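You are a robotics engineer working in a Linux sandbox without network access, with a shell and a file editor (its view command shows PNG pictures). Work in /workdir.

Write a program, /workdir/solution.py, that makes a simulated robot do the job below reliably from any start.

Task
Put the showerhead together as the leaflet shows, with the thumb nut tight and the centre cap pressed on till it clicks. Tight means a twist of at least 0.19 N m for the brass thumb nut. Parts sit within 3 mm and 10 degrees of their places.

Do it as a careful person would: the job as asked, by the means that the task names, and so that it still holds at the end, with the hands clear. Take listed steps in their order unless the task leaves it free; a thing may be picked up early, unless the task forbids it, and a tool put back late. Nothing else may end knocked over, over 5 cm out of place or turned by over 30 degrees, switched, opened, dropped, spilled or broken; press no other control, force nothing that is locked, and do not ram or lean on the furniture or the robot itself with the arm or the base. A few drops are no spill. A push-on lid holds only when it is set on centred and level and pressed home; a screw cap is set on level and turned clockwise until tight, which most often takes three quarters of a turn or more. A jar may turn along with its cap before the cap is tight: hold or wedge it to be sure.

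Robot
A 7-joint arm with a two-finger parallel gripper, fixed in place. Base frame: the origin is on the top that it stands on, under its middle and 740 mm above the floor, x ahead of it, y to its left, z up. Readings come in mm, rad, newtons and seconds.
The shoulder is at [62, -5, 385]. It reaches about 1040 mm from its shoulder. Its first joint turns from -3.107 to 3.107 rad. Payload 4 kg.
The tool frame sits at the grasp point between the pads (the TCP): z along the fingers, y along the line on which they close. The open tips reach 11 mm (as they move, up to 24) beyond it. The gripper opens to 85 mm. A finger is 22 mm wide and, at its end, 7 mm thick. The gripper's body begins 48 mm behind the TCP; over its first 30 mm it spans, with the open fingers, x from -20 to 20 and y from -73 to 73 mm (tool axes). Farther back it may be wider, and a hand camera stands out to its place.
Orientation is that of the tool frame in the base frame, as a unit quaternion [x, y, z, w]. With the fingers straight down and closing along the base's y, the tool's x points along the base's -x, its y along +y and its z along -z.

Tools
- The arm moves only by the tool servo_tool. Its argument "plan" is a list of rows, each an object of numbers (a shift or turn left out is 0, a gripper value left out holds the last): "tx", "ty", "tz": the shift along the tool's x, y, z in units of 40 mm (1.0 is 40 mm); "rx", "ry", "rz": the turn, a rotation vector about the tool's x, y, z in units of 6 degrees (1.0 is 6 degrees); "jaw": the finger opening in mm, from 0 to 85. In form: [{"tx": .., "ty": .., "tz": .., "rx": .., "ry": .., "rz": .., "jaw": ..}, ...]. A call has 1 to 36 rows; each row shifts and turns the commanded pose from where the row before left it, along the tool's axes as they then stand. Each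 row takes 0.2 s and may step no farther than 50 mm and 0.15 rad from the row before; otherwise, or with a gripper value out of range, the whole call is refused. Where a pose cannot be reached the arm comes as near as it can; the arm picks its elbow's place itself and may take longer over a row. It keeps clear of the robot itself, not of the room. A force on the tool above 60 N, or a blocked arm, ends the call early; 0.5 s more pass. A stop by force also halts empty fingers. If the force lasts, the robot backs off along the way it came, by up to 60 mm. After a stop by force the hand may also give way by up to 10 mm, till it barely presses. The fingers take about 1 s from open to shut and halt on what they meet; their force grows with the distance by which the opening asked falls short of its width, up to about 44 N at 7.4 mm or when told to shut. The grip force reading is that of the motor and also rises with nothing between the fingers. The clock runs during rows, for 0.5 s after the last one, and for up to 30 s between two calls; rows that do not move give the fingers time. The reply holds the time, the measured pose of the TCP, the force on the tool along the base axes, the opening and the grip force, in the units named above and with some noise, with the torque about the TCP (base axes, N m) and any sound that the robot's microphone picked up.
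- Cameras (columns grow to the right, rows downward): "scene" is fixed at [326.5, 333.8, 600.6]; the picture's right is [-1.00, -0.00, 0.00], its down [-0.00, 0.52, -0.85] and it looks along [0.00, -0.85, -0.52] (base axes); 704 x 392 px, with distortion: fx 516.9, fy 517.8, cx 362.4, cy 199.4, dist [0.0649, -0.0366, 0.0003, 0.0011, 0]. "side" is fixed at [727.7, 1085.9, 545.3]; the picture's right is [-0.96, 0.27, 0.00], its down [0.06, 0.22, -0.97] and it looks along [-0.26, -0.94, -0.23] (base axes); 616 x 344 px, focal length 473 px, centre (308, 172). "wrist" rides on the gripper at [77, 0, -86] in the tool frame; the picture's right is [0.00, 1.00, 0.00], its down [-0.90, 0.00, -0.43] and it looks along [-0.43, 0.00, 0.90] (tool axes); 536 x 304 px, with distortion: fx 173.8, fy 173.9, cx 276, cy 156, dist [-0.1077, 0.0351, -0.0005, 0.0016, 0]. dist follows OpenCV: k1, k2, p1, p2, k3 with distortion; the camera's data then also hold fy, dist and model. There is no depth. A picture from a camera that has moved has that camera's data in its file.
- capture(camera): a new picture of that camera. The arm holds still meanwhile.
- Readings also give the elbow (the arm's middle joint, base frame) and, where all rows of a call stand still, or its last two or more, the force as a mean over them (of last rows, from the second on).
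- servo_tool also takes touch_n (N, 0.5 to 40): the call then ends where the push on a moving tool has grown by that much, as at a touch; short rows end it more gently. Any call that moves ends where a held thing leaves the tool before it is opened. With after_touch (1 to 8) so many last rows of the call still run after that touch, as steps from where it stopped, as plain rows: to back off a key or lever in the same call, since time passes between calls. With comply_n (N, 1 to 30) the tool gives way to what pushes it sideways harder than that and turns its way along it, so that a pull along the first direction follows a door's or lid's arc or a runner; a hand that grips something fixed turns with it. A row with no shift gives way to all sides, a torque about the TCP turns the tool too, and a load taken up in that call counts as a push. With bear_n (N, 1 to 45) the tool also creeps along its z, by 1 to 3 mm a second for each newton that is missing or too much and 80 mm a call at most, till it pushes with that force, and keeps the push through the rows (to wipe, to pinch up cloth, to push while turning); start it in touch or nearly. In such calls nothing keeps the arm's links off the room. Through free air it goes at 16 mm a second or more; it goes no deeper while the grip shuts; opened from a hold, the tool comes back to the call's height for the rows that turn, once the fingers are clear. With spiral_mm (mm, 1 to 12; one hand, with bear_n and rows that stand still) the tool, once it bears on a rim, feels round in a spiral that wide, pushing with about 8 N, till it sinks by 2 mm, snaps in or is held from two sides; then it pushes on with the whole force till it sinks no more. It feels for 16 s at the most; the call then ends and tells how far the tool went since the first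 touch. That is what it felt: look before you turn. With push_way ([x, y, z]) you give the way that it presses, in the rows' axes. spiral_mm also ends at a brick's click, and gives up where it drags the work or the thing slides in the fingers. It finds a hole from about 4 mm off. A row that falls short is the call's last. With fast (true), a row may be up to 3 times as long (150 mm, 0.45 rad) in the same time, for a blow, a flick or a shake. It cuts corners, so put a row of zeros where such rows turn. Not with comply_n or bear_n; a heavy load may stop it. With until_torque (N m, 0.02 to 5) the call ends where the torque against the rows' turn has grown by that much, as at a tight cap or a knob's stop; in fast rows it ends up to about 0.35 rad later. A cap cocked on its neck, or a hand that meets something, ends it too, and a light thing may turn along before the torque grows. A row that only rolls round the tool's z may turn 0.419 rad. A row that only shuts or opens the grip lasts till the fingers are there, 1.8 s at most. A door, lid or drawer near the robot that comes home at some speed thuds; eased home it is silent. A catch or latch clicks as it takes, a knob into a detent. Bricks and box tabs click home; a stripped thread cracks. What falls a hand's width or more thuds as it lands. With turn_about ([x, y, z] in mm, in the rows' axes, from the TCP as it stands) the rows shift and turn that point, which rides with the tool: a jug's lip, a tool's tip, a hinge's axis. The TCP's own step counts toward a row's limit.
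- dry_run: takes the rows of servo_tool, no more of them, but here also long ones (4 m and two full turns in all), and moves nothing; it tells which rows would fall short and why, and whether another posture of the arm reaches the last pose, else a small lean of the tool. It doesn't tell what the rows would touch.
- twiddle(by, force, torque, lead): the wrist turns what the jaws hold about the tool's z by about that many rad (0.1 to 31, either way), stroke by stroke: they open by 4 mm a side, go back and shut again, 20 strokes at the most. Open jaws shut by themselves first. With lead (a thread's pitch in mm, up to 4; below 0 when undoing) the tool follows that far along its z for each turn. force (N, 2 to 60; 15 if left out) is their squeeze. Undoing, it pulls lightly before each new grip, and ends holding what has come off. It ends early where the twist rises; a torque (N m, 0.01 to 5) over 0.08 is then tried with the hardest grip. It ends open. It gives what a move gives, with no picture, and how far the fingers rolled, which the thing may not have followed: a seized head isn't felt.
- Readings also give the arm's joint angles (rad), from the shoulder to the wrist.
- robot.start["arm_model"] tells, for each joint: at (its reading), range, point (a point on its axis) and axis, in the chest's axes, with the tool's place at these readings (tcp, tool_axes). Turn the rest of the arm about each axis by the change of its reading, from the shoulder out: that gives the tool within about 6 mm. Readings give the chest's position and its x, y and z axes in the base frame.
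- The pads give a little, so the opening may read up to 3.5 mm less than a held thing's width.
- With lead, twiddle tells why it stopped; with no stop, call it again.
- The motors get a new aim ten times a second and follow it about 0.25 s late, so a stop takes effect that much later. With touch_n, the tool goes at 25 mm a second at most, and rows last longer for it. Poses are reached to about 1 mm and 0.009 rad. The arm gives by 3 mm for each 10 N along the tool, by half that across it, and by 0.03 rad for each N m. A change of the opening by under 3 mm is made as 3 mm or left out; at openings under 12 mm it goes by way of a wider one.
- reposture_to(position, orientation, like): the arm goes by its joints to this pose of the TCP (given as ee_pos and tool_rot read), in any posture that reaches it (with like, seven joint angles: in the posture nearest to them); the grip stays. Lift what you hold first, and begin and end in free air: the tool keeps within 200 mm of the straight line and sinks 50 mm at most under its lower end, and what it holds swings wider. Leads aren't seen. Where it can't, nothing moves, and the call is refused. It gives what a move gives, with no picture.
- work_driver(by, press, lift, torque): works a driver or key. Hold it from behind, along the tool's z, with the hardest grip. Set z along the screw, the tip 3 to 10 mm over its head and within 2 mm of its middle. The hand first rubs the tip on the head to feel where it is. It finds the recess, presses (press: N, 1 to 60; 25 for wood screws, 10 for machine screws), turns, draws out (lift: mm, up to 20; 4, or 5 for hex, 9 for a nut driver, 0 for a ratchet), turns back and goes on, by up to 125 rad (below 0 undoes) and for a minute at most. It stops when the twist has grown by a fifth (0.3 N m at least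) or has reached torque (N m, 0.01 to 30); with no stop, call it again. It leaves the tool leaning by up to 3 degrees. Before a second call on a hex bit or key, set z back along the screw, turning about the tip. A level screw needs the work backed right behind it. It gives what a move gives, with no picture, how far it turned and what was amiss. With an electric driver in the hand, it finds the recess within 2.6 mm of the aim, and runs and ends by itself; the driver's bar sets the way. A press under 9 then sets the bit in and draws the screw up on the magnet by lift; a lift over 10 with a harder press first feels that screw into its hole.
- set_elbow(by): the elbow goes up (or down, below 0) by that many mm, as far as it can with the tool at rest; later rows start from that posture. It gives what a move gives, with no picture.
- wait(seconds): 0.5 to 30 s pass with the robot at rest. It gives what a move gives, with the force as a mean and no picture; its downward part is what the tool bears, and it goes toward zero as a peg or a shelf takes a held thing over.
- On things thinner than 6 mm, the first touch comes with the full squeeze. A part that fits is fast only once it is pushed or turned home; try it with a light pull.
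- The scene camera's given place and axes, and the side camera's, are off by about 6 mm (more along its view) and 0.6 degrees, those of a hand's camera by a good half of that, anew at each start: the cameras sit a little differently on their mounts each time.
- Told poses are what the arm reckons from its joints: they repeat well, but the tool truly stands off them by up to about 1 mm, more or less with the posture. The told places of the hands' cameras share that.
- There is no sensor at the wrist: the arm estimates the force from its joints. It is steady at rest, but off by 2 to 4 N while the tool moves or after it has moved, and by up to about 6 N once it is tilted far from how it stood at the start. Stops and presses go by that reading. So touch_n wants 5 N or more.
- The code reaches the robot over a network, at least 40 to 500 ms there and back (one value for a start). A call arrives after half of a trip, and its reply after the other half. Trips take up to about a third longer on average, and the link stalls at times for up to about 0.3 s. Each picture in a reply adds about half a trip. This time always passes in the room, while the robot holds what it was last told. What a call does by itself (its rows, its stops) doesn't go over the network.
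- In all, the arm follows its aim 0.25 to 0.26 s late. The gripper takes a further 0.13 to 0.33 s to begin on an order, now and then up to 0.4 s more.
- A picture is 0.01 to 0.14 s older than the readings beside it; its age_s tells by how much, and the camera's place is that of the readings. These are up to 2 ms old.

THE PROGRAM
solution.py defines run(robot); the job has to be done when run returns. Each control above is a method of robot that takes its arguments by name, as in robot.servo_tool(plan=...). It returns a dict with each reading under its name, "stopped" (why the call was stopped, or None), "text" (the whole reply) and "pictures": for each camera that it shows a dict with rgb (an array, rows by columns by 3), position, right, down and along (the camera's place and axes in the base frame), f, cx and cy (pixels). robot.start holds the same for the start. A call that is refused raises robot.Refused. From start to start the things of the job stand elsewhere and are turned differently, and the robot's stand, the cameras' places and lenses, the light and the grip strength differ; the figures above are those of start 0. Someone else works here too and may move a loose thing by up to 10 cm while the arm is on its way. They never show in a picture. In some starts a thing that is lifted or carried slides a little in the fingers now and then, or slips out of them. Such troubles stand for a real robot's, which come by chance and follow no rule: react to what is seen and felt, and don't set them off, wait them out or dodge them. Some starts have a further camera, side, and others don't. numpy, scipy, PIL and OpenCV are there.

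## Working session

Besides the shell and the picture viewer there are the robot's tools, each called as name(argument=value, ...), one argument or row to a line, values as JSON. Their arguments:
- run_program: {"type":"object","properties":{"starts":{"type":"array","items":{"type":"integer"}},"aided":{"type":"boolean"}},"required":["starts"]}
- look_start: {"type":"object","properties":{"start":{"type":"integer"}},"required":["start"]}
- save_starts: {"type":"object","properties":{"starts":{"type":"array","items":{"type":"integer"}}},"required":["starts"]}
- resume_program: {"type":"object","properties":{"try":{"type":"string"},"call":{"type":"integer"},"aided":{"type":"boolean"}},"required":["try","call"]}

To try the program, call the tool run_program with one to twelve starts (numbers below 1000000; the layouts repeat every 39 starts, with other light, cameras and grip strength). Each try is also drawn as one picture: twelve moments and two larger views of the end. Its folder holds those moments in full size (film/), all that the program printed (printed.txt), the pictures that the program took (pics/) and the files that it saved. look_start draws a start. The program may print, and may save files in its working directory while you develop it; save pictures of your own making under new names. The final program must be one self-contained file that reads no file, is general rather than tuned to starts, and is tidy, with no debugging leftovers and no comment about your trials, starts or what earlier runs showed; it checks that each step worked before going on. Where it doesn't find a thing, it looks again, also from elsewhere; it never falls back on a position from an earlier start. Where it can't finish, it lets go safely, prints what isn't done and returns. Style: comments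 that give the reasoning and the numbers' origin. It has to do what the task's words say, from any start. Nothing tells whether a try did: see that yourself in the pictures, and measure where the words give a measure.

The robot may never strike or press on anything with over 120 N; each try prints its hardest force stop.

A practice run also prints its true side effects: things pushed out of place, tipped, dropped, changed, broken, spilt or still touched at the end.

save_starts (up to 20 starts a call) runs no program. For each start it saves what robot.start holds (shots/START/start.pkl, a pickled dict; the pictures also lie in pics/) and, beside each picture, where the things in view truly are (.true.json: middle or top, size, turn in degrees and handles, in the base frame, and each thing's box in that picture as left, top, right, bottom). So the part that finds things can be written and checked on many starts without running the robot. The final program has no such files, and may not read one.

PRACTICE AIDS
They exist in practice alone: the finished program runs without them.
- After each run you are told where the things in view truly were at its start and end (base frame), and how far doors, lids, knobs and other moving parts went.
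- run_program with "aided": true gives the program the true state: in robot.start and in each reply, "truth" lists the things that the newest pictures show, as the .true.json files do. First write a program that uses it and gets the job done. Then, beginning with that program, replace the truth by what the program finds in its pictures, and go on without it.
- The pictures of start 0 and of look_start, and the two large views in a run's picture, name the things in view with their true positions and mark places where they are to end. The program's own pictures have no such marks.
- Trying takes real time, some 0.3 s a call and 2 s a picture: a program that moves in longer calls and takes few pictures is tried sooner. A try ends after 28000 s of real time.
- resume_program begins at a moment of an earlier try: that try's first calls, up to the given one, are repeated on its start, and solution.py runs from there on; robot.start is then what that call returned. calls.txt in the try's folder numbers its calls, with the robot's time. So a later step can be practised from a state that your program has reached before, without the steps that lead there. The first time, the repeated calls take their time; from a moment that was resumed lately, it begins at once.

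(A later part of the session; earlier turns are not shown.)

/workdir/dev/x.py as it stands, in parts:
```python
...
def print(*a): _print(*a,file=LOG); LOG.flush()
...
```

run_program(
  starts=[260,261,262,263,264,265,266,267,268,269,270,271],
)

```text
start 260: the program ran to its end; ended at 579 s after 323 calls; force stops 0; side effects: none; picture: runs/095_start260/film.png
truly, at the start (base frame, mm): green flow limiter middle [338.0, -532.0, 10.0], turned -148.0 degrees; black seal middle [314.0, -616.0, 20.0], turned 136.0 degrees; orange rotor middle [390.0, -425.0, 5.0], turned 25.0 degrees; white spray chamber middle [204.0, -405.0, 11.0], turned 76.0 degrees; blue nozzle mat middle [370.0, -671.0, 25.0], turned 156.0 degrees; chrome face plate middle [426.0, -725.0, 22.0], turned 121.0 degrees; brass thumb nut middle [59.0, -277.0, 5.0], turned 175.0 degrees; white centre cap middle [23.0, -430.0, 7.0], turned 108.0 degrees; kitchen roll middle [-431.0, -432.0, 115.0], turned 135.0 degrees
truly, at the end (base frame, mm): green flow limiter middle [232.0, -533.0, 41.0], turned 85.0 degrees; black seal middle [247.0, -530.0, 39.0], turned -109.0 degrees; orange rotor middle [248.0, -531.0, 55.0], turned 5.0 degrees; white spray chamber middle [248.0, -531.0, 53.0], turned 34.0 degrees; blue nozzle mat middle [248.0, -530.0, 68.0], turned -171.0 degrees; chrome face plate middle [248.0, -530.0, 70.0], turned 99.0 degrees; brass thumb nut middle [248.0, -530.0, 77.0], turned 156.0 degrees; white centre cap middle [248.0, -530.0, 90.0], turned 132.0 degrees; oak peg board middle [370.0, -671.0, 13.0], turned 136.0 degrees; leaflet middle [88.0, -786.0, 133.0], turned 142.0 degrees
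The showerhead is put together.

start 261: the program ran to its end; ended at 662 s after 351 calls; force stops 0; side effects: none; picture: runs/095_start261/film.png
truly, at the start (base frame, mm): green flow limiter middle [120.0, -337.0, 10.0], turned 174.0 degrees; black seal middle [369.0, -517.0, 20.0], turned 112.0 degrees; orange rotor middle [263.0, -230.0, 5.0], turned 169.0 degrees; white spray chamber middle [147.0, -241.0, 11.0], turned 170.0 degrees; blue nozzle mat middle [399.0, -589.0, 25.0], turned 132.0 degrees; chrome face plate middle [429.0, -661.0, 22.0], turned 97.0 degrees; brass thumb nut middle [296.0, -164.0, 5.0], turned -143.0 degrees; white centre cap middle [3.0, -249.0, 7.0], turned 161.0 degrees
truly, at the end (base frame, mm): green flow limiter middle [232.0, -392.0, 41.0], turned -157.0 degrees; black seal middle [247.0, -389.0, 39.0], turned 152.0 degrees; orange rotor middle [248.0, -389.0, 55.0], turned 144.0 degrees; white spray chamber middle [247.0, -389.0, 53.0], turned 175.0 degrees; blue nozzle mat middle [248.0, -389.0, 68.0], turned 96.0 degrees; chrome face plate middle [248.0, -389.0, 70.0], turned 96.0 degrees; brass thumb nut middle [248.0, -389.0, 77.0], turned 141.0 degrees; white centre cap middle [248.0, -389.0, 90.0], turned 141.0 degrees; oak peg board middle [399.0, -589.0, 13.0], turned 112.0 degrees; leaflet middle [-43.0, -562.0, 133.0], turned 143.0 degrees
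The showerhead is put together.

start 262: the program ran to its end; ended at 579 s after 319 calls; force stops 0; side effects: none; picture: runs/095_start262/film.png
truly, at the start (base frame, mm): green flow limiter middle [253.0, -300.0, 10.0], turned -87.0 degrees; black seal middle [340.0, -461.0, 20.0], turned 110.0 degrees; orange rotor middle [197.0, -339.0, 5.0], turned -64.0 degrees; white spray chamber middle [66.0, -271.0, 11.0], turned -61.0 degrees; blue nozzle mat middle [366.0, -535.0, 25.0], turned 130.0 degrees; chrome face plate middle [393.0, -608.0, 22.0], turned 95.0 degrees; brass thumb nut middle [132.0, -525.0, 5.0], turned -20.0 degrees; white centre cap middle [81.0, -509.0, 7.0], turned 120.0 degrees; leaflet middle [56.0, -705.0, 133.0], turned 129.0 degrees
truly, at the end (base frame, mm): green flow limiter middle [197.0, -427.0, 41.0], turned 164.0 degrees; black seal middle [213.0, -424.0, 39.0], turned -134.0 degrees; orange rotor middle [212.0, -424.0, 55.0], turned -104.0 degrees; white spray chamber middle [213.0, -425.0, 53.0], turned -41.0 degrees; blue nozzle mat middle [212.0, -424.0, 68.0], turned 98.0 degrees; chrome face plate middle [212.0, -424.0, 70.0], turned 97.0 degrees; brass thumb nut middle [212.0, -424.0, 77.0], turned -46.0 degrees; white centre cap middle [212.0, -424.0, 90.0], turned 128.0 degrees; oak peg board middle [366.0, -535.0, 13.0], turned 110.0 degrees; leaflet middle [56.0, -705.0, 133.0], turned 129.0 degrees
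The showerhead is put together.

start 263: the program ran to its end; ended at 727 s after 391 calls; force stops 0; side effects: none; picture: runs/095_start263/film.png
truly, at the start (base frame, mm): green flow limiter middle [349.0, -396.0, 10.0], turned 15.0 degrees; black seal middle [289.0, -530.0, 20.0], turned 146.0 degrees; orange rotor middle [127.0, -467.0, 5.0], turned 42.0 degrees; white spray chamber middle [-113.0, -337.0, 11.0], turned -89.0 degrees; blue nozzle mat middle [354.0, -573.0, 25.0], turned 166.0 degrees; chrome face plate middle [419.0, -616.0, 22.0], turned 131.0 degrees; brass thumb nut middle [153.0, -252.0, 5.0], turned 80.0 degrees; white centre cap middle [70.0, -294.0, 7.0], turned -52.0 degrees; oak peg board middle [354.0, -573.0, 13.0], turned 146.0 degrees; leaflet middle [33.0, -581.0, 133.0], turned 132.0 degrees
truly, at the end (base frame, mm): green flow limiter middle [197.0, -356.0, 41.0], turned -95.0 degrees; black seal middle [212.0, -353.0, 39.0], turned -125.0 degrees; orange rotor middle [212.0, -354.0, 55.0], turned -52.0 degrees; white spray chamber middle [212.0, -354.0, 53.0], turned 35.0 degrees; blue nozzle mat middle [212.0, -353.0, 68.0], turned -173.0 degrees; chrome face plate middle [212.0, -354.0, 70.0], turned 99.0 degrees; brass thumb nut middle [212.0, -353.0, 77.0], turned 15.0 degrees; white centre cap middle [212.0, -353.0, 90.0], turned 38.0 degrees; leaflet middle [33.0, -581.0, 133.0], turned 132.0 degrees; oak peg board middle [354.0, -573.0, 13.0], turned 147.0 degrees
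The showerhead is put together.

start 264: the program ran to its end; ended at 668 s after 361 calls; force stops 0; side effects: none; picture: runs/095_start264/film.png
truly, at the start (base frame, mm): green flow limiter middle [276.0, 625.0, 10.0], turned -56.0 degrees; black seal middle [85.0, 414.0, 20.0], turned 52.0 degrees; orange rotor middle [306.0, 393.0, 5.0], turned 94.0 degrees; white spray chamber middle [371.0, 472.0, 11.0], turned -42.0 degrees; blue nozzle mat middle [36.0, 353.0, 25.0], turned 72.0 degrees; chrome face plate middle [-12.0, 292.0, 22.0], turned 37.0 degrees; brass thumb nut middle [408.0, 720.0, 5.0], turned 132.0 degrees; white centre cap middle [284.0, 760.0, 7.0], turned 120.0 degrees
truly, at the end (base frame, mm): green flow limiter middle [209.0, 511.0, 41.0], turned -36.0 degrees; black seal middle [212.0, 495.0, 39.0], turned 66.0 degrees; orange rotor middle [212.0, 495.0, 55.0], turned 85.0 degrees; white spray chamber middle [212.0, 495.0, 53.0], turned -23.0 degrees; blue nozzle mat middle [212.0, 495.0, 68.0], turned 7.0 degrees; chrome face plate middle [212.0, 495.0, 70.0], turned 9.0 degrees; brass thumb nut middle [212.0, 495.0, 77.0], turned 122.0 degrees; white centre cap middle [212.0, 495.0, 90.0], turned 120.0 degrees; oak peg board middle [36.0, 353.0, 13.0], turned 52.0 degrees; leaflet middle [-92.0, 611.0, 133.0], turned 62.0 degrees
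The showerhead is put together.

start 265: the program ran to its end; ended at 767 s after 370 calls; force stops 0; side effects: none; picture: runs/095_start265/film.png
truly, at the start (base frame, mm): green flow limiter middle [190.0, -365.0, 10.0], turned 101.0 degrees; black seal middle [252.0, -620.0, 20.0], turned 165.0 degrees; orange rotor middle [483.0, -495.0, 5.0], turned -137.0 degrees; white spray chamber middle [14.0, -400.0, 11.0], turned 150.0 degrees; blue nozzle mat middle [327.0, -640.0, 25.0], turned -175.0 degrees; chrome face plate middle [403.0, -659.0, 22.0], turned 150.0 degrees; brass thumb nut middle [435.0, -404.0, 5.0], turned 152.0 degrees; white centre cap middle [270.0, -326.0, 7.0], turned -127.0 degrees; leaflet middle [45.0, -693.0, 133.0], turned 129.0 degrees
truly, at the end (base frame, mm): green flow limiter middle [303.0, -463.0, 41.0], turned -47.0 degrees; black seal middle [318.0, -459.0, 39.0], turned -105.0 degrees; orange rotor middle [319.0, -460.0, 55.0], turned -148.0 degrees; white spray chamber middle [319.0, -460.0, 53.0], turned 159.0 degrees; blue nozzle mat middle [318.0, -459.0, 68.0], turned -172.0 degrees; chrome face plate middle [319.0, -460.0, 70.0], turned -173.0 degrees; brass thumb nut middle [318.0, -459.0, 77.0], turned 111.0 degrees; white centre cap middle [318.0, -459.0, 90.0], turned -135.0 degrees; oak peg board middle [327.0, -640.0, 13.0], turned 165.0 degrees; leaflet middle [45.0, -693.0, 133.0], turned 129.0 degrees
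The showerhead is put together.

start 266: the program ran to its end; ended at 813 s after 375 calls; force stops 0; side effects: none; picture: runs/095_start266/film.png
truly, at the start (base frame, mm): green flow limiter middle [298.0, -352.0, 10.0], turned 150.0 degrees; black seal middle [254.0, -693.0, 20.0], turned 156.0 degrees; orange rotor middle [380.0, -452.0, 5.0], turned -53.0 degrees; white spray chamber middle [118.0, -427.0, 11.0], turned -146.0 degrees; blue nozzle mat middle [325.0, -725.0, 25.0], turned 176.0 degrees; chrome face plate middle [396.0, -757.0, 22.0], turned 141.0 degrees; brass thumb nut middle [65.0, -334.0, 5.0], turned 51.0 degrees; white centre cap middle [194.0, -449.0, 7.0], turned 91.0 degrees; leaflet middle [43.0, -760.0, 133.0], turned 141.0 degrees; oak peg board middle [325.0, -725.0, 13.0], turned 156.0 degrees
truly, at the end (base frame, mm): green flow limiter middle [233.0, -533.0, 41.0], turned -23.0 degrees; black seal middle [247.0, -531.0, 39.0], turned -125.0 degrees; orange rotor middle [248.0, -531.0, 55.0], turned -68.0 degrees; white spray chamber middle [248.0, -531.0, 53.0], turned -88.0 degrees; blue nozzle mat middle [248.0, -530.0, 68.0], turned -172.0 degrees; chrome face plate middle [248.0, -530.0, 70.0], turned 98.0 degrees; brass thumb nut middle [248.0, -530.0, 77.0], turned 32.0 degrees; white centre cap middle [248.0, -530.0, 90.0], turned 6.0 degrees; oak peg board middle [325.0, -725.0, 13.0], turned 156.0 degrees; leaflet middle [43.0, -760.0, 133.0], turned 141.0 degrees
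The showerhead is put together.

start 267: the program ran to its end; ended at 747 s after 334 calls; force stops 0; side effects: none; picture: runs/095_start267/film.png
truly, at the start (base frame, mm): green flow limiter middle [335.0, -584.0, 10.0], turned -71.0 degrees; black seal middle [224.0, -677.0, 20.0], turned 135.0 degrees; orange rotor middle [364.0, -668.0, 5.0], turned 70.0 degrees; white spray chamber middle [316.0, -505.0, 11.0], turned 45.0 degrees; blue nozzle mat middle [280.0, -732.0, 25.0], turned 155.0 degrees; chrome face plate middle [335.0, -787.0, 22.0], turned 120.0 degrees; brass thumb nut middle [216.0, -353.0, 5.0], turned 35.0 degrees; white centre cap middle [26.0, -433.0, 7.0], turned -127.0 degrees; leaflet middle [0.0, -768.0, 133.0], turned 152.0 degrees
truly, at the end (base frame, mm): green flow limiter middle [162.0, -533.0, 41.0], turned 148.0 degrees; black seal middle [177.0, -531.0, 39.0], turned 154.0 degrees; orange rotor middle [177.0, -531.0, 55.0], turned 51.0 degrees; white spray chamber middle [177.0, -530.0, 53.0], turned 29.0 degrees; blue nozzle mat middle [177.0, -530.0, 68.0], turned -171.0 degrees; chrome face plate middle [177.0, -530.0, 70.0], turned 98.0 degrees; brass thumb nut middle [177.0, -530.0, 77.0], turned -1.0 degrees; white centre cap middle [177.0, -530.0, 90.0], turned -82.0 degrees; leaflet middle [0.0, -768.0, 133.0], turned 152.0 degrees; oak peg board middle [279.0, -732.0, 13.0], turned 135.0 degrees
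The showerhead is put together.

start 268: the program ran to its end; ended at 784 s after 446 calls; force stops 0; side effects: none; picture: runs/095_start268/film.png
truly, at the start (base frame, mm): green flow limiter middle [522.0, 255.0, 10.0], turned -128.0 degrees; black seal middle [583.0, 115.0, 20.0], turned 153.0 degrees; orange rotor middle [850.0, 85.0, 5.0], turned 95.0 degrees; white spray chamber middle [348.0, 210.0, 11.0], turned 172.0 degrees; blue nozzle mat middle [653.0, 80.0, 25.0], turned 173.0 degrees; chrome face plate middle [723.0, 45.0, 22.0], turned 138.0 degrees; brass thumb nut middle [408.0, 326.0, 5.0], turned -139.0 degrees; white centre cap middle [280.0, 122.0, 7.0], turned 98.0 degrees; leaflet middle [411.0, -176.0, 133.0], turned -170.0 degrees; oak peg board middle [653.0, 80.0, 13.0], turned 153.0 degrees
truly, at the end (base frame, mm): green flow limiter middle [441.0, 137.0, 41.0], turned -57.0 degrees; black seal middle [450.0, 150.0, 39.0], turned 178.0 degrees; orange rotor middle [450.0, 150.0, 55.0], turned 100.0 degrees; white spray chamber middle [450.0, 150.0, 53.0], turned 171.0 degrees; blue nozzle mat middle [450.0, 150.0, 68.0], turned 142.0 degrees; chrome face plate middle [450.0, 150.0, 70.0], turned 142.0 degrees; brass thumb nut middle [450.0, 150.0, 77.0], turned 164.0 degrees; white centre cap middle [450.0, 150.0, 90.0], turned 89.0 degrees; oak peg board middle [653.0, 80.0, 13.0], turned 153.0 degrees; leaflet middle [411.0, -176.0, 133.0], turned -170.0 degrees
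The showerhead is put together.

start 269: the program ran to its end; ended at 611 s after 322 calls; force stops 0; side effects: none; picture: runs/095_start269/film.png
truly, at the start (base frame, mm): green flow limiter middle [167.0, -416.0, 10.0], turned -63.0 degrees; black seal middle [310.0, -660.0, 20.0], turned 114.0 degrees; orange rotor middle [374.0, -441.0, 5.0], turned 133.0 degrees; white spray chamber middle [-4.0, -455.0, 11.0], turned 25.0 degrees; blue nozzle mat middle [342.0, -731.0, 25.0], turned 134.0 degrees; chrome face plate middle [373.0, -803.0, 22.0], turned 99.0 degrees; brass thumb nut middle [82.0, -429.0, 5.0], turned 81.0 degrees; white centre cap middle [27.0, -388.0, 7.0], turned -155.0 degrees
truly, at the end (base frame, mm): green flow limiter middle [162.0, -533.0, 41.0], turned 170.0 degrees; black seal middle [177.0, -530.0, 39.0], turned -126.0 degrees; orange rotor middle [177.0, -531.0, 55.0], turned 108.0 degrees; white spray chamber middle [176.0, -530.0, 53.0], turned 59.0 degrees; blue nozzle mat middle [177.0, -530.0, 68.0], turned 100.0 degrees; chrome face plate middle [177.0, -530.0, 70.0], turned 98.0 degrees; brass thumb nut middle [177.0, -530.0, 77.0], turned 99.0 degrees; white centre cap middle [177.0, -530.0, 90.0], turned -140.0 degrees; leaflet middle [6.0, -781.0, 133.0], turned 155.0 degrees; oak peg board middle [342.0, -731.0, 13.0], turned 114.0 degrees
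The showerhead is put together.

start 270: the program ran to its end; ended at 627 s after 324 calls; force stops 0; side effects: none; picture: runs/095_start270/film.png
truly, at the start (base frame, mm): green flow limiter middle [391.0, -764.0, 10.0], turned 65.0 degrees; black seal middle [228.0, -614.0, 20.0], turned 132.0 degrees; orange rotor middle [132.0, -356.0, 5.0], turned 149.0 degrees; white spray chamber middle [298.0, -438.0, 11.0], turned 99.0 degrees; blue nozzle mat middle [280.0, -672.0, 25.0], turned 152.0 degrees; chrome face plate middle [333.0, -729.0, 22.0], turned 117.0 degrees; brass thumb nut middle [199.0, -368.0, 5.0], turned 42.0 degrees; white centre cap middle [-137.0, -469.0, 7.0], turned -168.0 degrees
truly, at the end (base frame, mm): black seal middle [177.0, -460.0, 39.0], turned 163.0 degrees; orange rotor middle [177.0, -460.0, 55.0], turned 104.0 degrees; white spray chamber middle [177.0, -459.0, 53.0], turned 59.0 degrees; blue nozzle mat middle [177.0, -460.0, 68.0], turned 96.0 degrees; chrome face plate middle [177.0, -460.0, 70.0], turned 95.0 degrees; brass thumb nut middle [177.0, -460.0, 77.0], turned -19.0 degrees; white centre cap middle [177.0, -460.0, 90.0], turned -109.0 degrees; leaflet middle [67.0, -731.0, 133.0], turned 144.0 degrees; oak peg board middle [280.0, -672.0, 13.0], turned 132.0 degrees
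The showerhead is put together.

start 271: the program ran to its end; ended at 790 s after 360 calls; force stops 0; side effects: none; picture: runs/095_start271/film.png
truly, at the start (base frame, mm): green flow limiter middle [265.0, -293.0, 10.0], turned -121.0 degrees; black seal middle [440.0, -82.0, 20.0], turned 11.0 degrees; orange rotor middle [785.0, -182.0, 5.0], turned -16.0 degrees; white spray chamber middle [497.0, -281.0, 11.0], turned -167.0 degrees; blue nozzle mat middle [363.0, -96.0, 25.0], turned 31.0 degrees; chrome face plate middle [286.0, -111.0, 22.0], turned -4.0 degrees; brass thumb nut middle [707.0, -94.0, 5.0], turned -180.0 degrees; white centre cap middle [723.0, 28.0, 7.0], turned 66.0 degrees; oak peg board middle [363.0, -96.0, 13.0], turned 11.0 degrees; leaflet middle [383.0, 145.0, 133.0], turned -16.0 degrees
truly, at the end (base frame, mm): black seal middle [551.0, -150.0, 39.0], turned 55.0 degrees; orange rotor middle [551.0, -150.0, 55.0], turned -16.0 degrees; white spray chamber middle [550.0, -150.0, 53.0], turned -147.0 degrees; blue nozzle mat middle [550.0, -150.0, 68.0], turned 55.0 degrees; chrome face plate middle [550.0, -151.0, 70.0], turned -36.0 degrees; brass thumb nut middle [550.0, -150.0, 77.0], turned -119.0 degrees; white centre cap middle [550.0, -150.0, 90.0], turned 106.0 degrees; oak peg board middle [363.0, -96.0, 13.0], turned 11.0 degrees; leaflet middle [383.0, 145.0, 133.0], turned -16.0 degrees
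The showerhead is put together.
```

```bash
cd /workdir; for s in $(seq 260 271); do echo -n "$s: cap $(grep -c capture runs/095_start$s/calls.txt) ; "; done; echo; cat dev/sheet2.py; ls runs/095_start270; ls runs/095_start270/pics | grep wrist.png | head -20 | tr '\n' ' '
```

```text
260: cap 39 ; 261: cap 46 ; 262: cap 39 ; 263: cap 43 ; 264: cap 39 ; 265: cap 42 ; 266: cap 49 ; 267: cap 42 ; 268: cap 61 ; 269: cap 39 ; 270: cap 39 ; 271: cap 44 ; 
import sys,glob,cv2,numpy as np,os
run,lo,hi,out=sys.argv[1],int(sys.argv[2]),int(sys.argv[3]),sys.argv[4]
W=int(sys.argv[5]) if len(sys.argv)>5 else 6
calls=[l.split()[0] for l in open(run+'/calls.txt') if 'capture' in l]
fs=[f for f in sorted(glob.glob(run+'/pics/*.png')) if not os.path.basename(f).startswith('000')]
ims=[]
for c,f in zip(calls,fs):
    if not lo<=int(c)<=hi: continue
    im=cv2.imread(f)
    if im.shape[1]==536: im=im[0:200,146:406]
    im=cv2.resize(im,(260,200)); cv2.putText(im,c,(4,16),0,0.5,(0,255,255),1); ims.append(im)
while len(ims)%W: ims.append(np.zeros_like(ims[0]))
cv2.imwrite(out,np.vstack([np.hstack(ims[i:i+W]) for i in range(0,len(ims),W)]))
calls.txt
film
film.png
pics
printed.txt
solution.py
000_wrist.png 003_wrist.png 005_wrist.png 008_wrist.png 010_wrist.png 013_wrist.png 015_wrist.png 018_wrist.png 022_wrist.png 024_wrist.png 027_wrist.png 030_wrist.png 054_wrist.png 057_wrist.png 059_wrist.png 063_wrist.png 092_wrist.png 094_wrist.png 096_wrist.png 100_wrist.png 
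```

View /workdir/runs/095_start271/film.png

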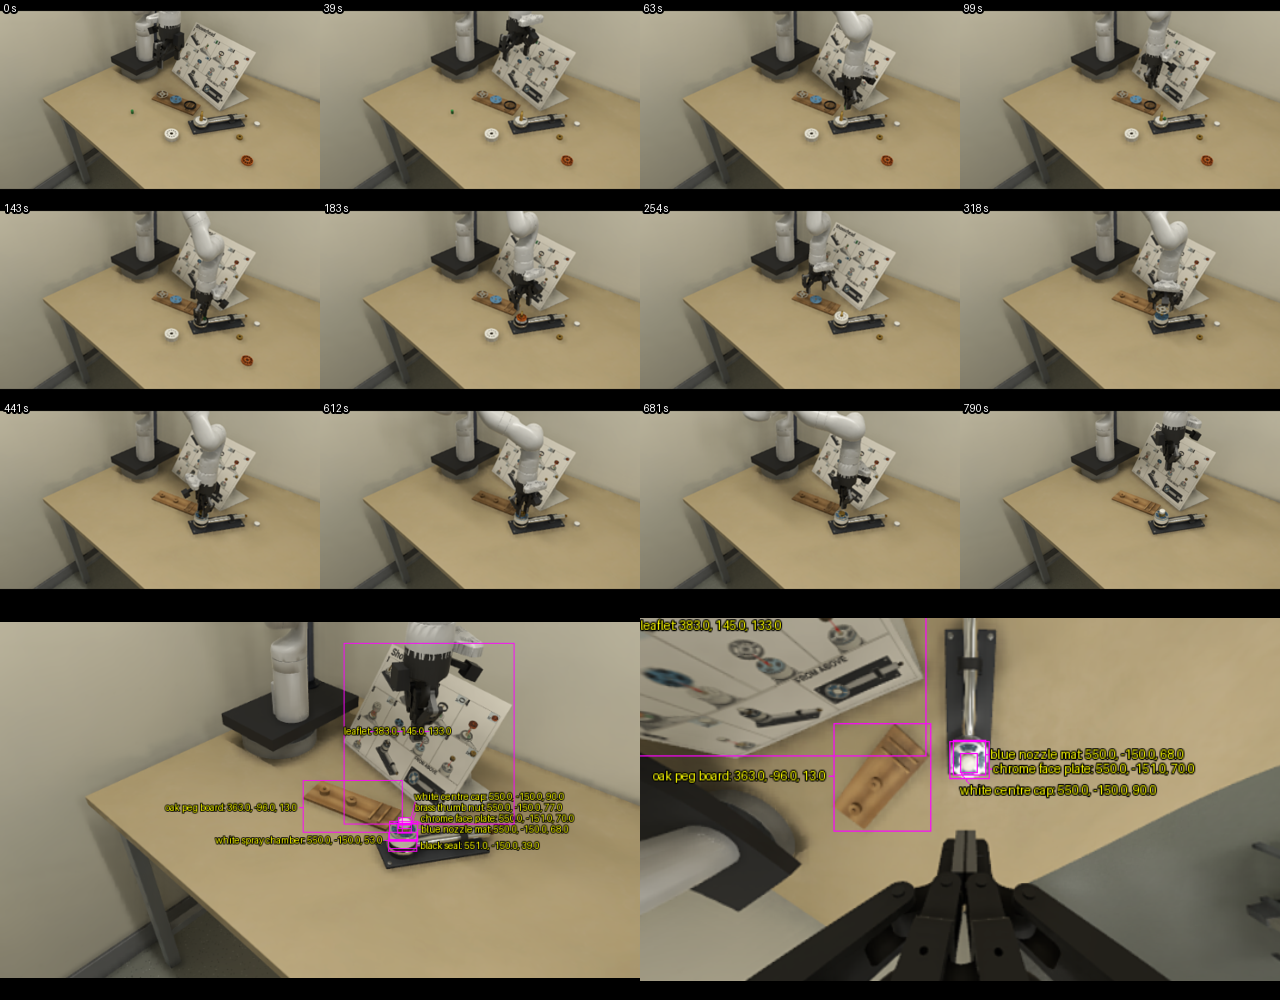

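```bash
cd /workdir; for s in 270 261 263 265 266 267 268 271; do echo "$s: $(grep capture runs/095_start$s/calls.txt | cut -d' ' -f1 | tr '\n' ' ')"; done; python3 - <<'E'
import glob,cv2,numpy as np,os
out=[]
for s,lo,hi in ((270,40,70),(271,50,90)):
    run=f'runs/095_start{s}'
    calls=[l.split()[0] for l in open(run+'/calls.txt') if 'capture' in l]
    fs=[f for f in sorted(glob.glob(run+'/pics/*.png')) if not os.path.basename(f).startswith('000')]
    row=[]
    for c,f in zip(calls,fs):
        if lo<=int(c)<=hi and len(row)<6:
            im=cv2.imread(f)[40:140,226:326]; im=cv2.resize(im,(210,210),interpolation=cv2.INTER_CUBIC); cv2.putText(im,f'{s} {c}',(4,16),0,0.5,(0,255,255),1); row.append(im)
    while len(row)<6: row.append(np.zeros_like(row[0]))
    out.append(np.hstack(row))
cv2.imwrite('/tmp/v.png',np.vstack(out))
E
```

```text
270: 2 4 6 8 10 12 14 17 19 21 24 42 44 46 49 71 73 75 78 95 97 99 102 122 124 126 129 146 148 150 153 170 172 174 177 298 300 302 305 
261: 2 4 6 8 10 12 14 17 19 21 24 41 43 45 48 69 71 73 76 93 95 97 100 117 119 121 124 142 144 146 149 166 168 170 173 294 296 298 301 311 313 315 326 328 330 333 
263: 2 4 6 8 10 12 14 17 19 21 24 41 43 45 48 69 102 104 106 109 113 115 118 135 137 139 142 161 163 165 168 185 187 189 192 209 211 213 216 367 369 371 374 
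265: 2 4 6 8 10 12 14 17 19 21 24 41 43 45 48 69 71 73 76 93 95 97 100 117 119 121 124 142 144 146 149 153 155 158 176 178 180 183 346 348 350 353 
266: 3 5 7 9 11 13 15 18 20 22 25 37 39 41 43 46 58 60 62 64 67 84 86 88 91 112 114 116 119 139 141 143 146 163 165 167 170 187 189 191 194 211 213 215 218 351 353 355 358 
267: 3 5 7 9 11 13 15 18 20 22 25 43 45 47 50 72 74 76 79 83 85 88 105 107 109 112 129 131 133 136 156 158 160 163 182 184 186 189 310 312 314 317 
268: 2 4 6 8 10 12 14 17 19 21 24 36 38 40 42 58 60 62 78 80 82 85 97 99 101 103 119 121 123 139 141 143 146 163 165 167 170 191 193 195 198 215 217 219 222 239 241 243 246 263 265 267 270 287 290 292 295 422 424 426 429 
271: 3 5 7 9 11 13 15 18 20 22 25 42 44 46 49 71 73 75 78 95 97 99 102 119 121 123 126 143 145 147 150 167 169 171 174 307 309 311 314 324 336 338 340 343 
```

View /tmp/v.png

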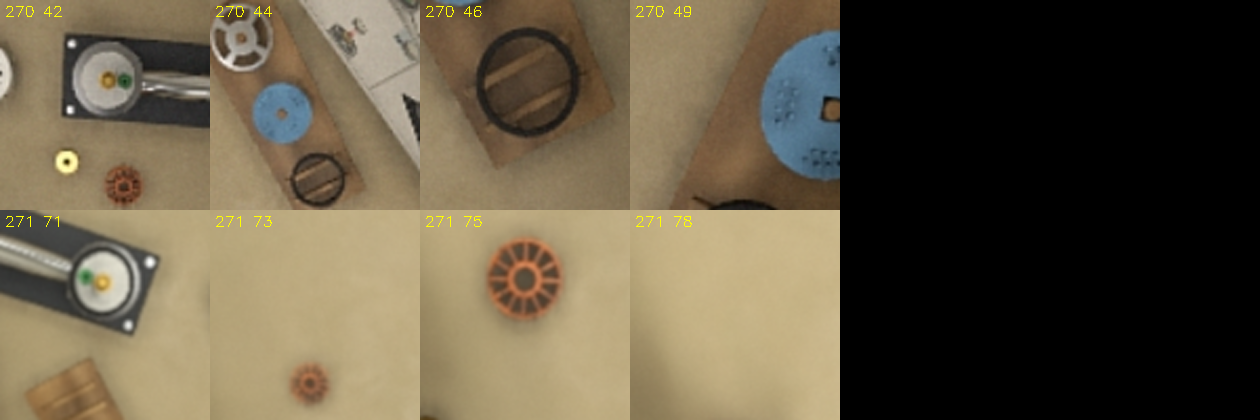

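```bash
cd /workdir; python3 - <<'E'
import glob,cv2,numpy as np,os
rows=[]
for s,cs in ((261,(296,301,311,313,315,326,328,330)),(263,(45,48,69,102,106,109,113,115)),(265,(142,144,146,149,153,155,158,176)),(266,(20,25,37,39,43,58,60,64)),(267,(72,74,76,79,83,85,88,105)),(268,(19,21,36,38,42,58,60,62)),(268,(78,82,97,101,103,119,123,143)),(271,(309,311,314,324,336,338,340,343))):
    run=f'runs/095_start{s}'
    calls=[int(l.split()[0]) for l in open(run+'/calls.txt') if 'capture' in l]
    fs=[f for f in sorted(glob.glob(run+'/pics/*.png')) if not os.path.basename(f).startswith('000')]
    d=dict(zip(calls,fs)); row=[]
    for c in cs:
        im=cv2.imread(d[c]); 
        if im.shape[1]==536: im=im[10:190,176:376]
        im=cv2.resize(im,(200,180)); cv2.putText(im,f'{s} {c}',(4,16),0,0.5,(0,255,255),1); row.append(im)
    rows.append(np.hstack(row))
cv2.imwrite('/tmp/v.png',np.vstack(rows))
E
```

```text
(no output)
```

View /tmp/v.png

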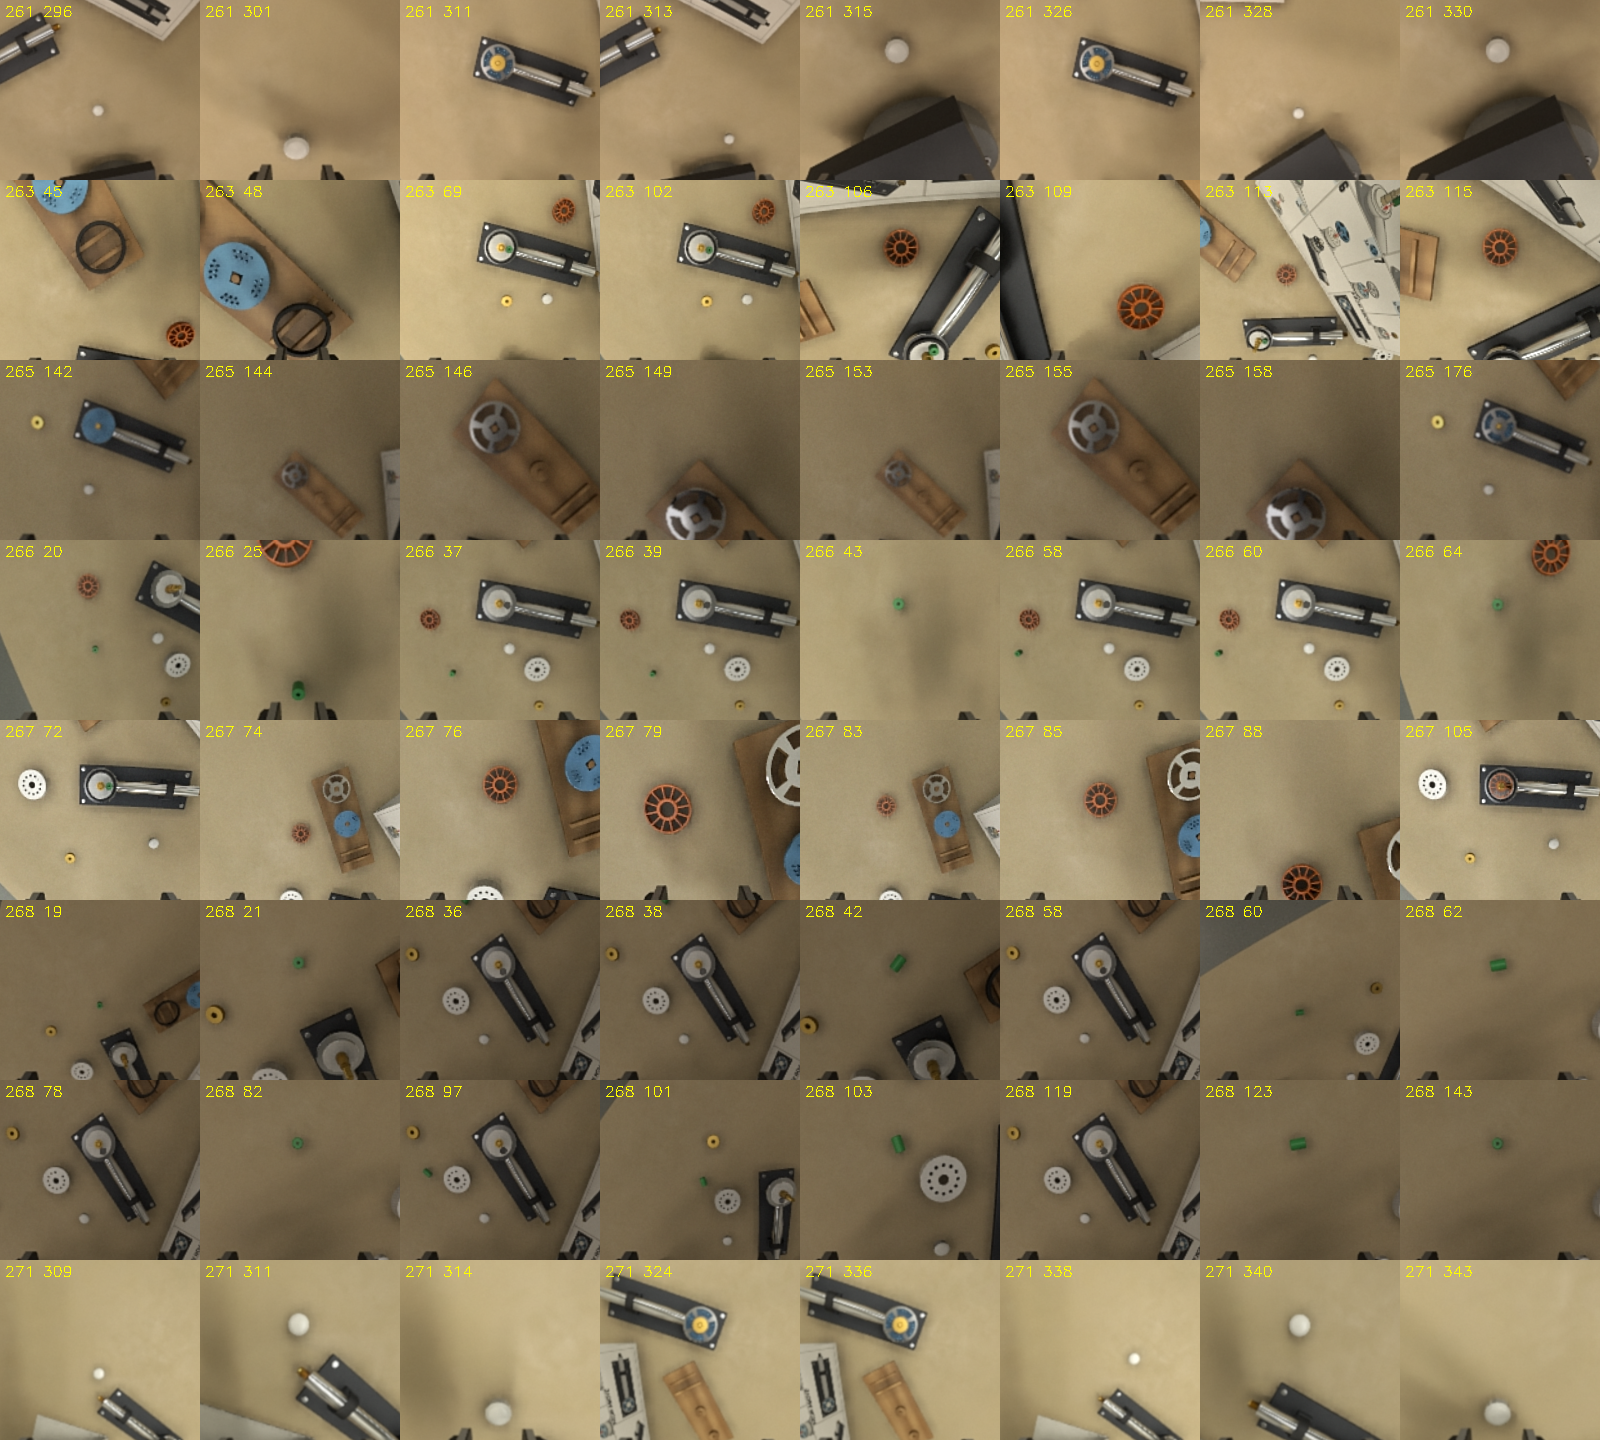

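```bash
cd /workdir; sed -n 298,334p runs/095_start261/calls.txt | awk '{printf "%s:%s:%s  ",$1,$2,substr($4,1,4)}'; echo; sed -n 311,344p runs/095_start271/calls.txt | awk '{printf "%s:%s:%s  ",$1,$2,substr($4,1,4)}'; echo; cat > solution.py <<'E'
def run(robot):
    print(' | '.join(l for l in robot.start['text'].split('\n') if not l.startswith(('chest', 'elbow'))))
E
```

```text
298:580.6:capt  299:584.0:serv  300:585.4:serv  301:585.6:capt  302:586.6:serv  303:588.6:serv  304:590.5:serv  305:592.4:serv  306:593.7:serv  307:595.0:serv  308:595.8:serv  309:597.7:serv  310:600.3:serv  311:600.5:capt  312:603.3:serv  313:603.5:capt  314:605.7:serv  315:605.9:capt  316:608.3:serv  317:609.6:serv  318:610.6:serv  319:611.5:serv  320:612.6:serv  321:613.5:serv  322:614.5:serv  323:615.8:serv  324:617.8:serv  325:622.2:serv  326:622.3:capt  327:625.0:serv  328:625.2:capt  329:627.2:serv  330:627.4:capt  331:630.1:serv  332:631.4:serv  333:631.5:capt  334:632.6:serv  
311:698.8:capt  312:701.1:serv  313:702.7:serv  314:703.2:capt  315:704.9:serv  316:707.1:serv  317:709.2:serv  318:711.4:serv  319:713.0:serv  320:714.6:serv  321:715.7:serv  322:717.9:serv  323:720.6:serv  324:721.0:capt  325:724.6:serv  326:725.8:serv  327:727.0:serv  328:729.3:serv  329:730.5:serv  330:732.8:serv  331:735.2:serv  332:736.8:serv  333:738.0:serv  334:740.3:serv  335:743.3:serv  336:743.8:capt  337:747.5:serv  338:747.9:capt  339:751.0:serv  340:751.4:capt  341:754.3:serv  342:756.4:serv  343:757.0:capt  344:758.8:serv  
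```

resume_program(
  try="runs/095_start270",
  call=71,
)

```text
start 270: the program ran to its end; ended at 134 s after 0 calls; force stops 0; side effects: none; picture: runs/096_start270/film.png
truly, at the start (base frame, mm): green flow limiter middle [391.0, -764.0, 10.0], turned 65.0 degrees; black seal middle [228.0, -614.0, 20.0], turned 132.0 degrees; orange rotor middle [132.0, -356.0, 5.0], turned 149.0 degrees; white spray chamber middle [298.0, -438.0, 11.0], turned 99.0 degrees; blue nozzle mat middle [280.0, -672.0, 25.0], turned 152.0 degrees; chrome face plate middle [333.0, -729.0, 22.0], turned 117.0 degrees; brass thumb nut middle [199.0, -368.0, 5.0], turned 42.0 degrees; white centre cap middle [-137.0, -469.0, 7.0], turned -168.0 degrees
truly, at the end (base frame, mm): black seal middle [177.0, -460.0, 39.0], turned 163.0 degrees; orange rotor middle [132.0, -356.0, 5.0], turned 149.0 degrees; white spray chamber middle [298.0, -438.0, 11.0], turned 99.0 degrees; blue nozzle mat middle [280.0, -672.0, 25.0], turned 152.0 degrees; chrome face plate middle [333.0, -729.0, 22.0], turned 117.0 degrees; brass thumb nut middle [199.0, -368.0, 5.0], turned 42.0 degrees; white centre cap middle [-137.0, -469.0, 7.0], turned -168.0 degrees; leaflet middle [67.0, -731.0, 133.0], turned 144.0 degrees; oak peg board middle [280.0, -672.0, 13.0], turned 132.0 degrees
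taken
```

resume_program(
  try="runs/095_start271",
  call=71,
)

```text
start 271: the program ran to its end; ended at 150 s after 0 calls; force stops 0; side effects: none; picture: runs/097_start271/film.png
truly, at the start (base frame, mm): green flow limiter middle [265.0, -293.0, 10.0], turned -121.0 degrees; black seal middle [440.0, -82.0, 20.0], turned 11.0 degrees; orange rotor middle [785.0, -182.0, 5.0], turned -16.0 degrees; white spray chamber middle [497.0, -281.0, 11.0], turned -167.0 degrees; blue nozzle mat middle [363.0, -96.0, 25.0], turned 31.0 degrees; chrome face plate middle [286.0, -111.0, 22.0], turned -4.0 degrees; brass thumb nut middle [707.0, -94.0, 5.0], turned -180.0 degrees; white centre cap middle [723.0, 28.0, 7.0], turned 66.0 degrees; oak peg board middle [363.0, -96.0, 13.0], turned 11.0 degrees; leaflet middle [383.0, 145.0, 133.0], turned -16.0 degrees
truly, at the end (base frame, mm): green flow limiter middle [559.0, -138.0, 41.0], turned -14.0 degrees; black seal middle [551.0, -150.0, 39.0], turned 56.0 degrees; orange rotor middle [785.0, -182.0, 5.0], turned -16.0 degrees; white spray chamber middle [497.0, -281.0, 11.0], turned -167.0 degrees; blue nozzle mat middle [363.0, -96.0, 25.0], turned 31.0 degrees; chrome face plate middle [286.0, -111.0, 22.0], turned -4.0 degrees; brass thumb nut middle [707.0, -94.0, 5.0], turned -180.0 degrees; white centre cap middle [723.0, 28.0, 7.0], turned 66.0 degrees; oak peg board middle [363.0, -96.0, 13.0], turned 11.0 degrees; leaflet middle [383.0, 145.0, 133.0], turned -16.0 degrees
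taken
```

```bash
cd /workdir; cat > solution.py <<'E'
def run(robot):
    print(' | '.join(l for l in robot.start['text'].split('\n') if not l.startswith(('chest', 'elbow'))))
    if 'taken' in robot.start['text']:
        robot.servo_tool(plan=[{"tz": 1.0}] * 4)
        robot.capture(camera='wrist')
E
```

```text
(no output)
```

resume_program(
  try="runs/095_start270",
  call=71,
)

```text
start 270: the program ran to its end; ended at 136 s after 2 calls; force stops 0; side effects: none; picture: runs/098_start270/film.png
truly, at the start (base frame, mm): green flow limiter middle [391.0, -764.0, 10.0], turned 65.0 degrees; black seal middle [228.0, -614.0, 20.0], turned 132.0 degrees; orange rotor middle [132.0, -356.0, 5.0], turned 149.0 degrees; white spray chamber middle [298.0, -438.0, 11.0], turned 99.0 degrees; blue nozzle mat middle [280.0, -672.0, 25.0], turned 152.0 degrees; chrome face plate middle [333.0, -729.0, 22.0], turned 117.0 degrees; brass thumb nut middle [199.0, -368.0, 5.0], turned 42.0 degrees; white centre cap middle [-137.0, -469.0, 7.0], turned -168.0 degrees
truly, at the end (base frame, mm): green flow limiter middle [162.0, -462.0, 41.0], turned 141.0 degrees; black seal middle [177.0, -460.0, 39.0], turned 163.0 degrees; orange rotor middle [132.0, -356.0, 5.0], turned 149.0 degrees; white spray chamber middle [298.0, -438.0, 11.0], turned 99.0 degrees; blue nozzle mat middle [280.0, -672.0, 25.0], turned 152.0 degrees; chrome face plate middle [333.0, -729.0, 22.0], turned 117.0 degrees; brass thumb nut middle [199.0, -368.0, 5.0], turned 42.0 degrees; white centre cap middle [-137.0, -469.0, 7.0], turned -168.0 degrees; oak peg board middle [280.0, -672.0, 13.0], turned 132.0 degrees; leaflet middle [67.0, -731.0, 133.0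], turned 144.0 degrees
taken
```

resume_program(
  try="runs/095_start261",
  call=305,
)

```text
start 261: the program ran to its end; ended at 592 s after 0 calls; force stops 0; side effects: none; picture: runs/099_start261/film.png
truly, at the start (base frame, mm): green flow limiter middle [120.0, -337.0, 10.0], turned 174.0 degrees; black seal middle [369.0, -517.0, 20.0], turned 112.0 degrees; orange rotor middle [263.0, -230.0, 5.0], turned 169.0 degrees; white spray chamber middle [147.0, -241.0, 11.0], turned 170.0 degrees; blue nozzle mat middle [399.0, -589.0, 25.0], turned 132.0 degrees; chrome face plate middle [429.0, -661.0, 22.0], turned 97.0 degrees; brass thumb nut middle [296.0, -164.0, 5.0], turned -143.0 degrees; white centre cap middle [3.0, -249.0, 7.0], turned 161.0 degrees
truly, at the end (base frame, mm): green flow limiter middle [232.0, -392.0, 41.0], turned -157.0 degrees; black seal middle [247.0, -389.0, 39.0], turned 152.0 degrees; orange rotor middle [248.0, -389.0, 55.0], turned 144.0 degrees; white spray chamber middle [247.0, -389.0, 53.0], turned 175.0 degrees; blue nozzle mat middle [248.0, -389.0, 68.0], turned 96.0 degrees; chrome face plate middle [248.0, -389.0, 70.0], turned 96.0 degrees; brass thumb nut middle [248.0, -389.0, 77.0], turned 141.0 degrees; white centre cap middle [-55.0, -169.0, 7.0], turned 146.0 degrees; leaflet middle [-43.0, -562.0, 133.0], turned 143.0 degrees; kitchen roll middle [-431.0, -290.0, 115.0], turned 135.0 degrees
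time: 592.4 | ee_pos: [2.7, -251.2, 25.6] | tool_rot: [-0.608, 0.793, 0.022, 0.027] | wrist_force: [-1.7, -0.3, -1.9] | mean force: [-1.72, -0.25, -1.98] | wrist_torque: [-0.11, -0.05, 0.08] | gripper_width: 34.0 | gripper_force: 0.0 | joint angles: [-1.937, 0.922, -0.18, 2.398, -0.967, -0.175, 0.942] | joints allow a turn about the tool's z of: [4.538, -4.538]
```

resume_program(
  try="runs/095_start271",
  call=319,
)

```text
start 271: the program ran to its end; ended at 713 s after 0 calls; force stops 0; side effects: none; picture: runs/100_start271/film.png
truly, at the start (base frame, mm): green flow limiter middle [265.0, -293.0, 10.0], turned -121.0 degrees; black seal middle [440.0, -82.0, 20.0], turned 11.0 degrees; orange rotor middle [785.0, -182.0, 5.0], turned -16.0 degrees; white spray chamber middle [497.0, -281.0, 11.0], turned -167.0 degrees; blue nozzle mat middle [363.0, -96.0, 25.0], turned 31.0 degrees; chrome face plate middle [286.0, -111.0, 22.0], turned -4.0 degrees; brass thumb nut middle [707.0, -94.0, 5.0], turned -180.0 degrees; white centre cap middle [723.0, 28.0, 7.0], turned 66.0 degrees; oak peg board middle [363.0, -96.0, 13.0], turned 11.0 degrees; leaflet middle [383.0, 145.0, 133.0], turned -16.0 degrees
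truly, at the end (base frame, mm): black seal middle [551.0, -150.0, 39.0], turned 55.0 degrees; orange rotor middle [551.0, -150.0, 55.0], turned -16.0 degrees; white spray chamber middle [550.0, -150.0, 53.0], turned -147.0 degrees; blue nozzle mat middle [550.0, -150.0, 68.0], turned 55.0 degrees; chrome face plate middle [550.0, -151.0, 70.0], turned -36.0 degrees; brass thumb nut middle [550.0, -150.0, 77.0], turned -119.0 degrees; white centre cap middle [761.0, -47.0, 7.0], turned 71.0 degrees; leaflet middle [383.0, 145.0, 133.0], turned -16.0 degrees; oak peg board middle [363.0, -96.0, 13.0], turned 11.0 degrees; kitchen roll middle [1100.0, 260.0, 115.0], turned 0.0 degrees
time: 713.0 | ee_pos: [723.3, 28.0, 40.6] | tool_rot: [1.0, 0.001, -0.001, -0.001] | wrist_force: [-0.7, 0.2, -0.7] | wrist_torque: [-0.12, -0.29, -0.24] | gripper_width: 34.0 | gripper_force: 0.1 | joint angles: [0.061, 1.246, 0.061, 0.888, -0.072, 1.009, -0.002] | joints allow a turn about the tool's z of: [3.491, -3.491]
```

```bash
cd /workdir; cp dev/final_b.py solution.py; md5sum solution.py
```

```text
7f3356e04448d1746be9b764c1ee970e  solution.py
```

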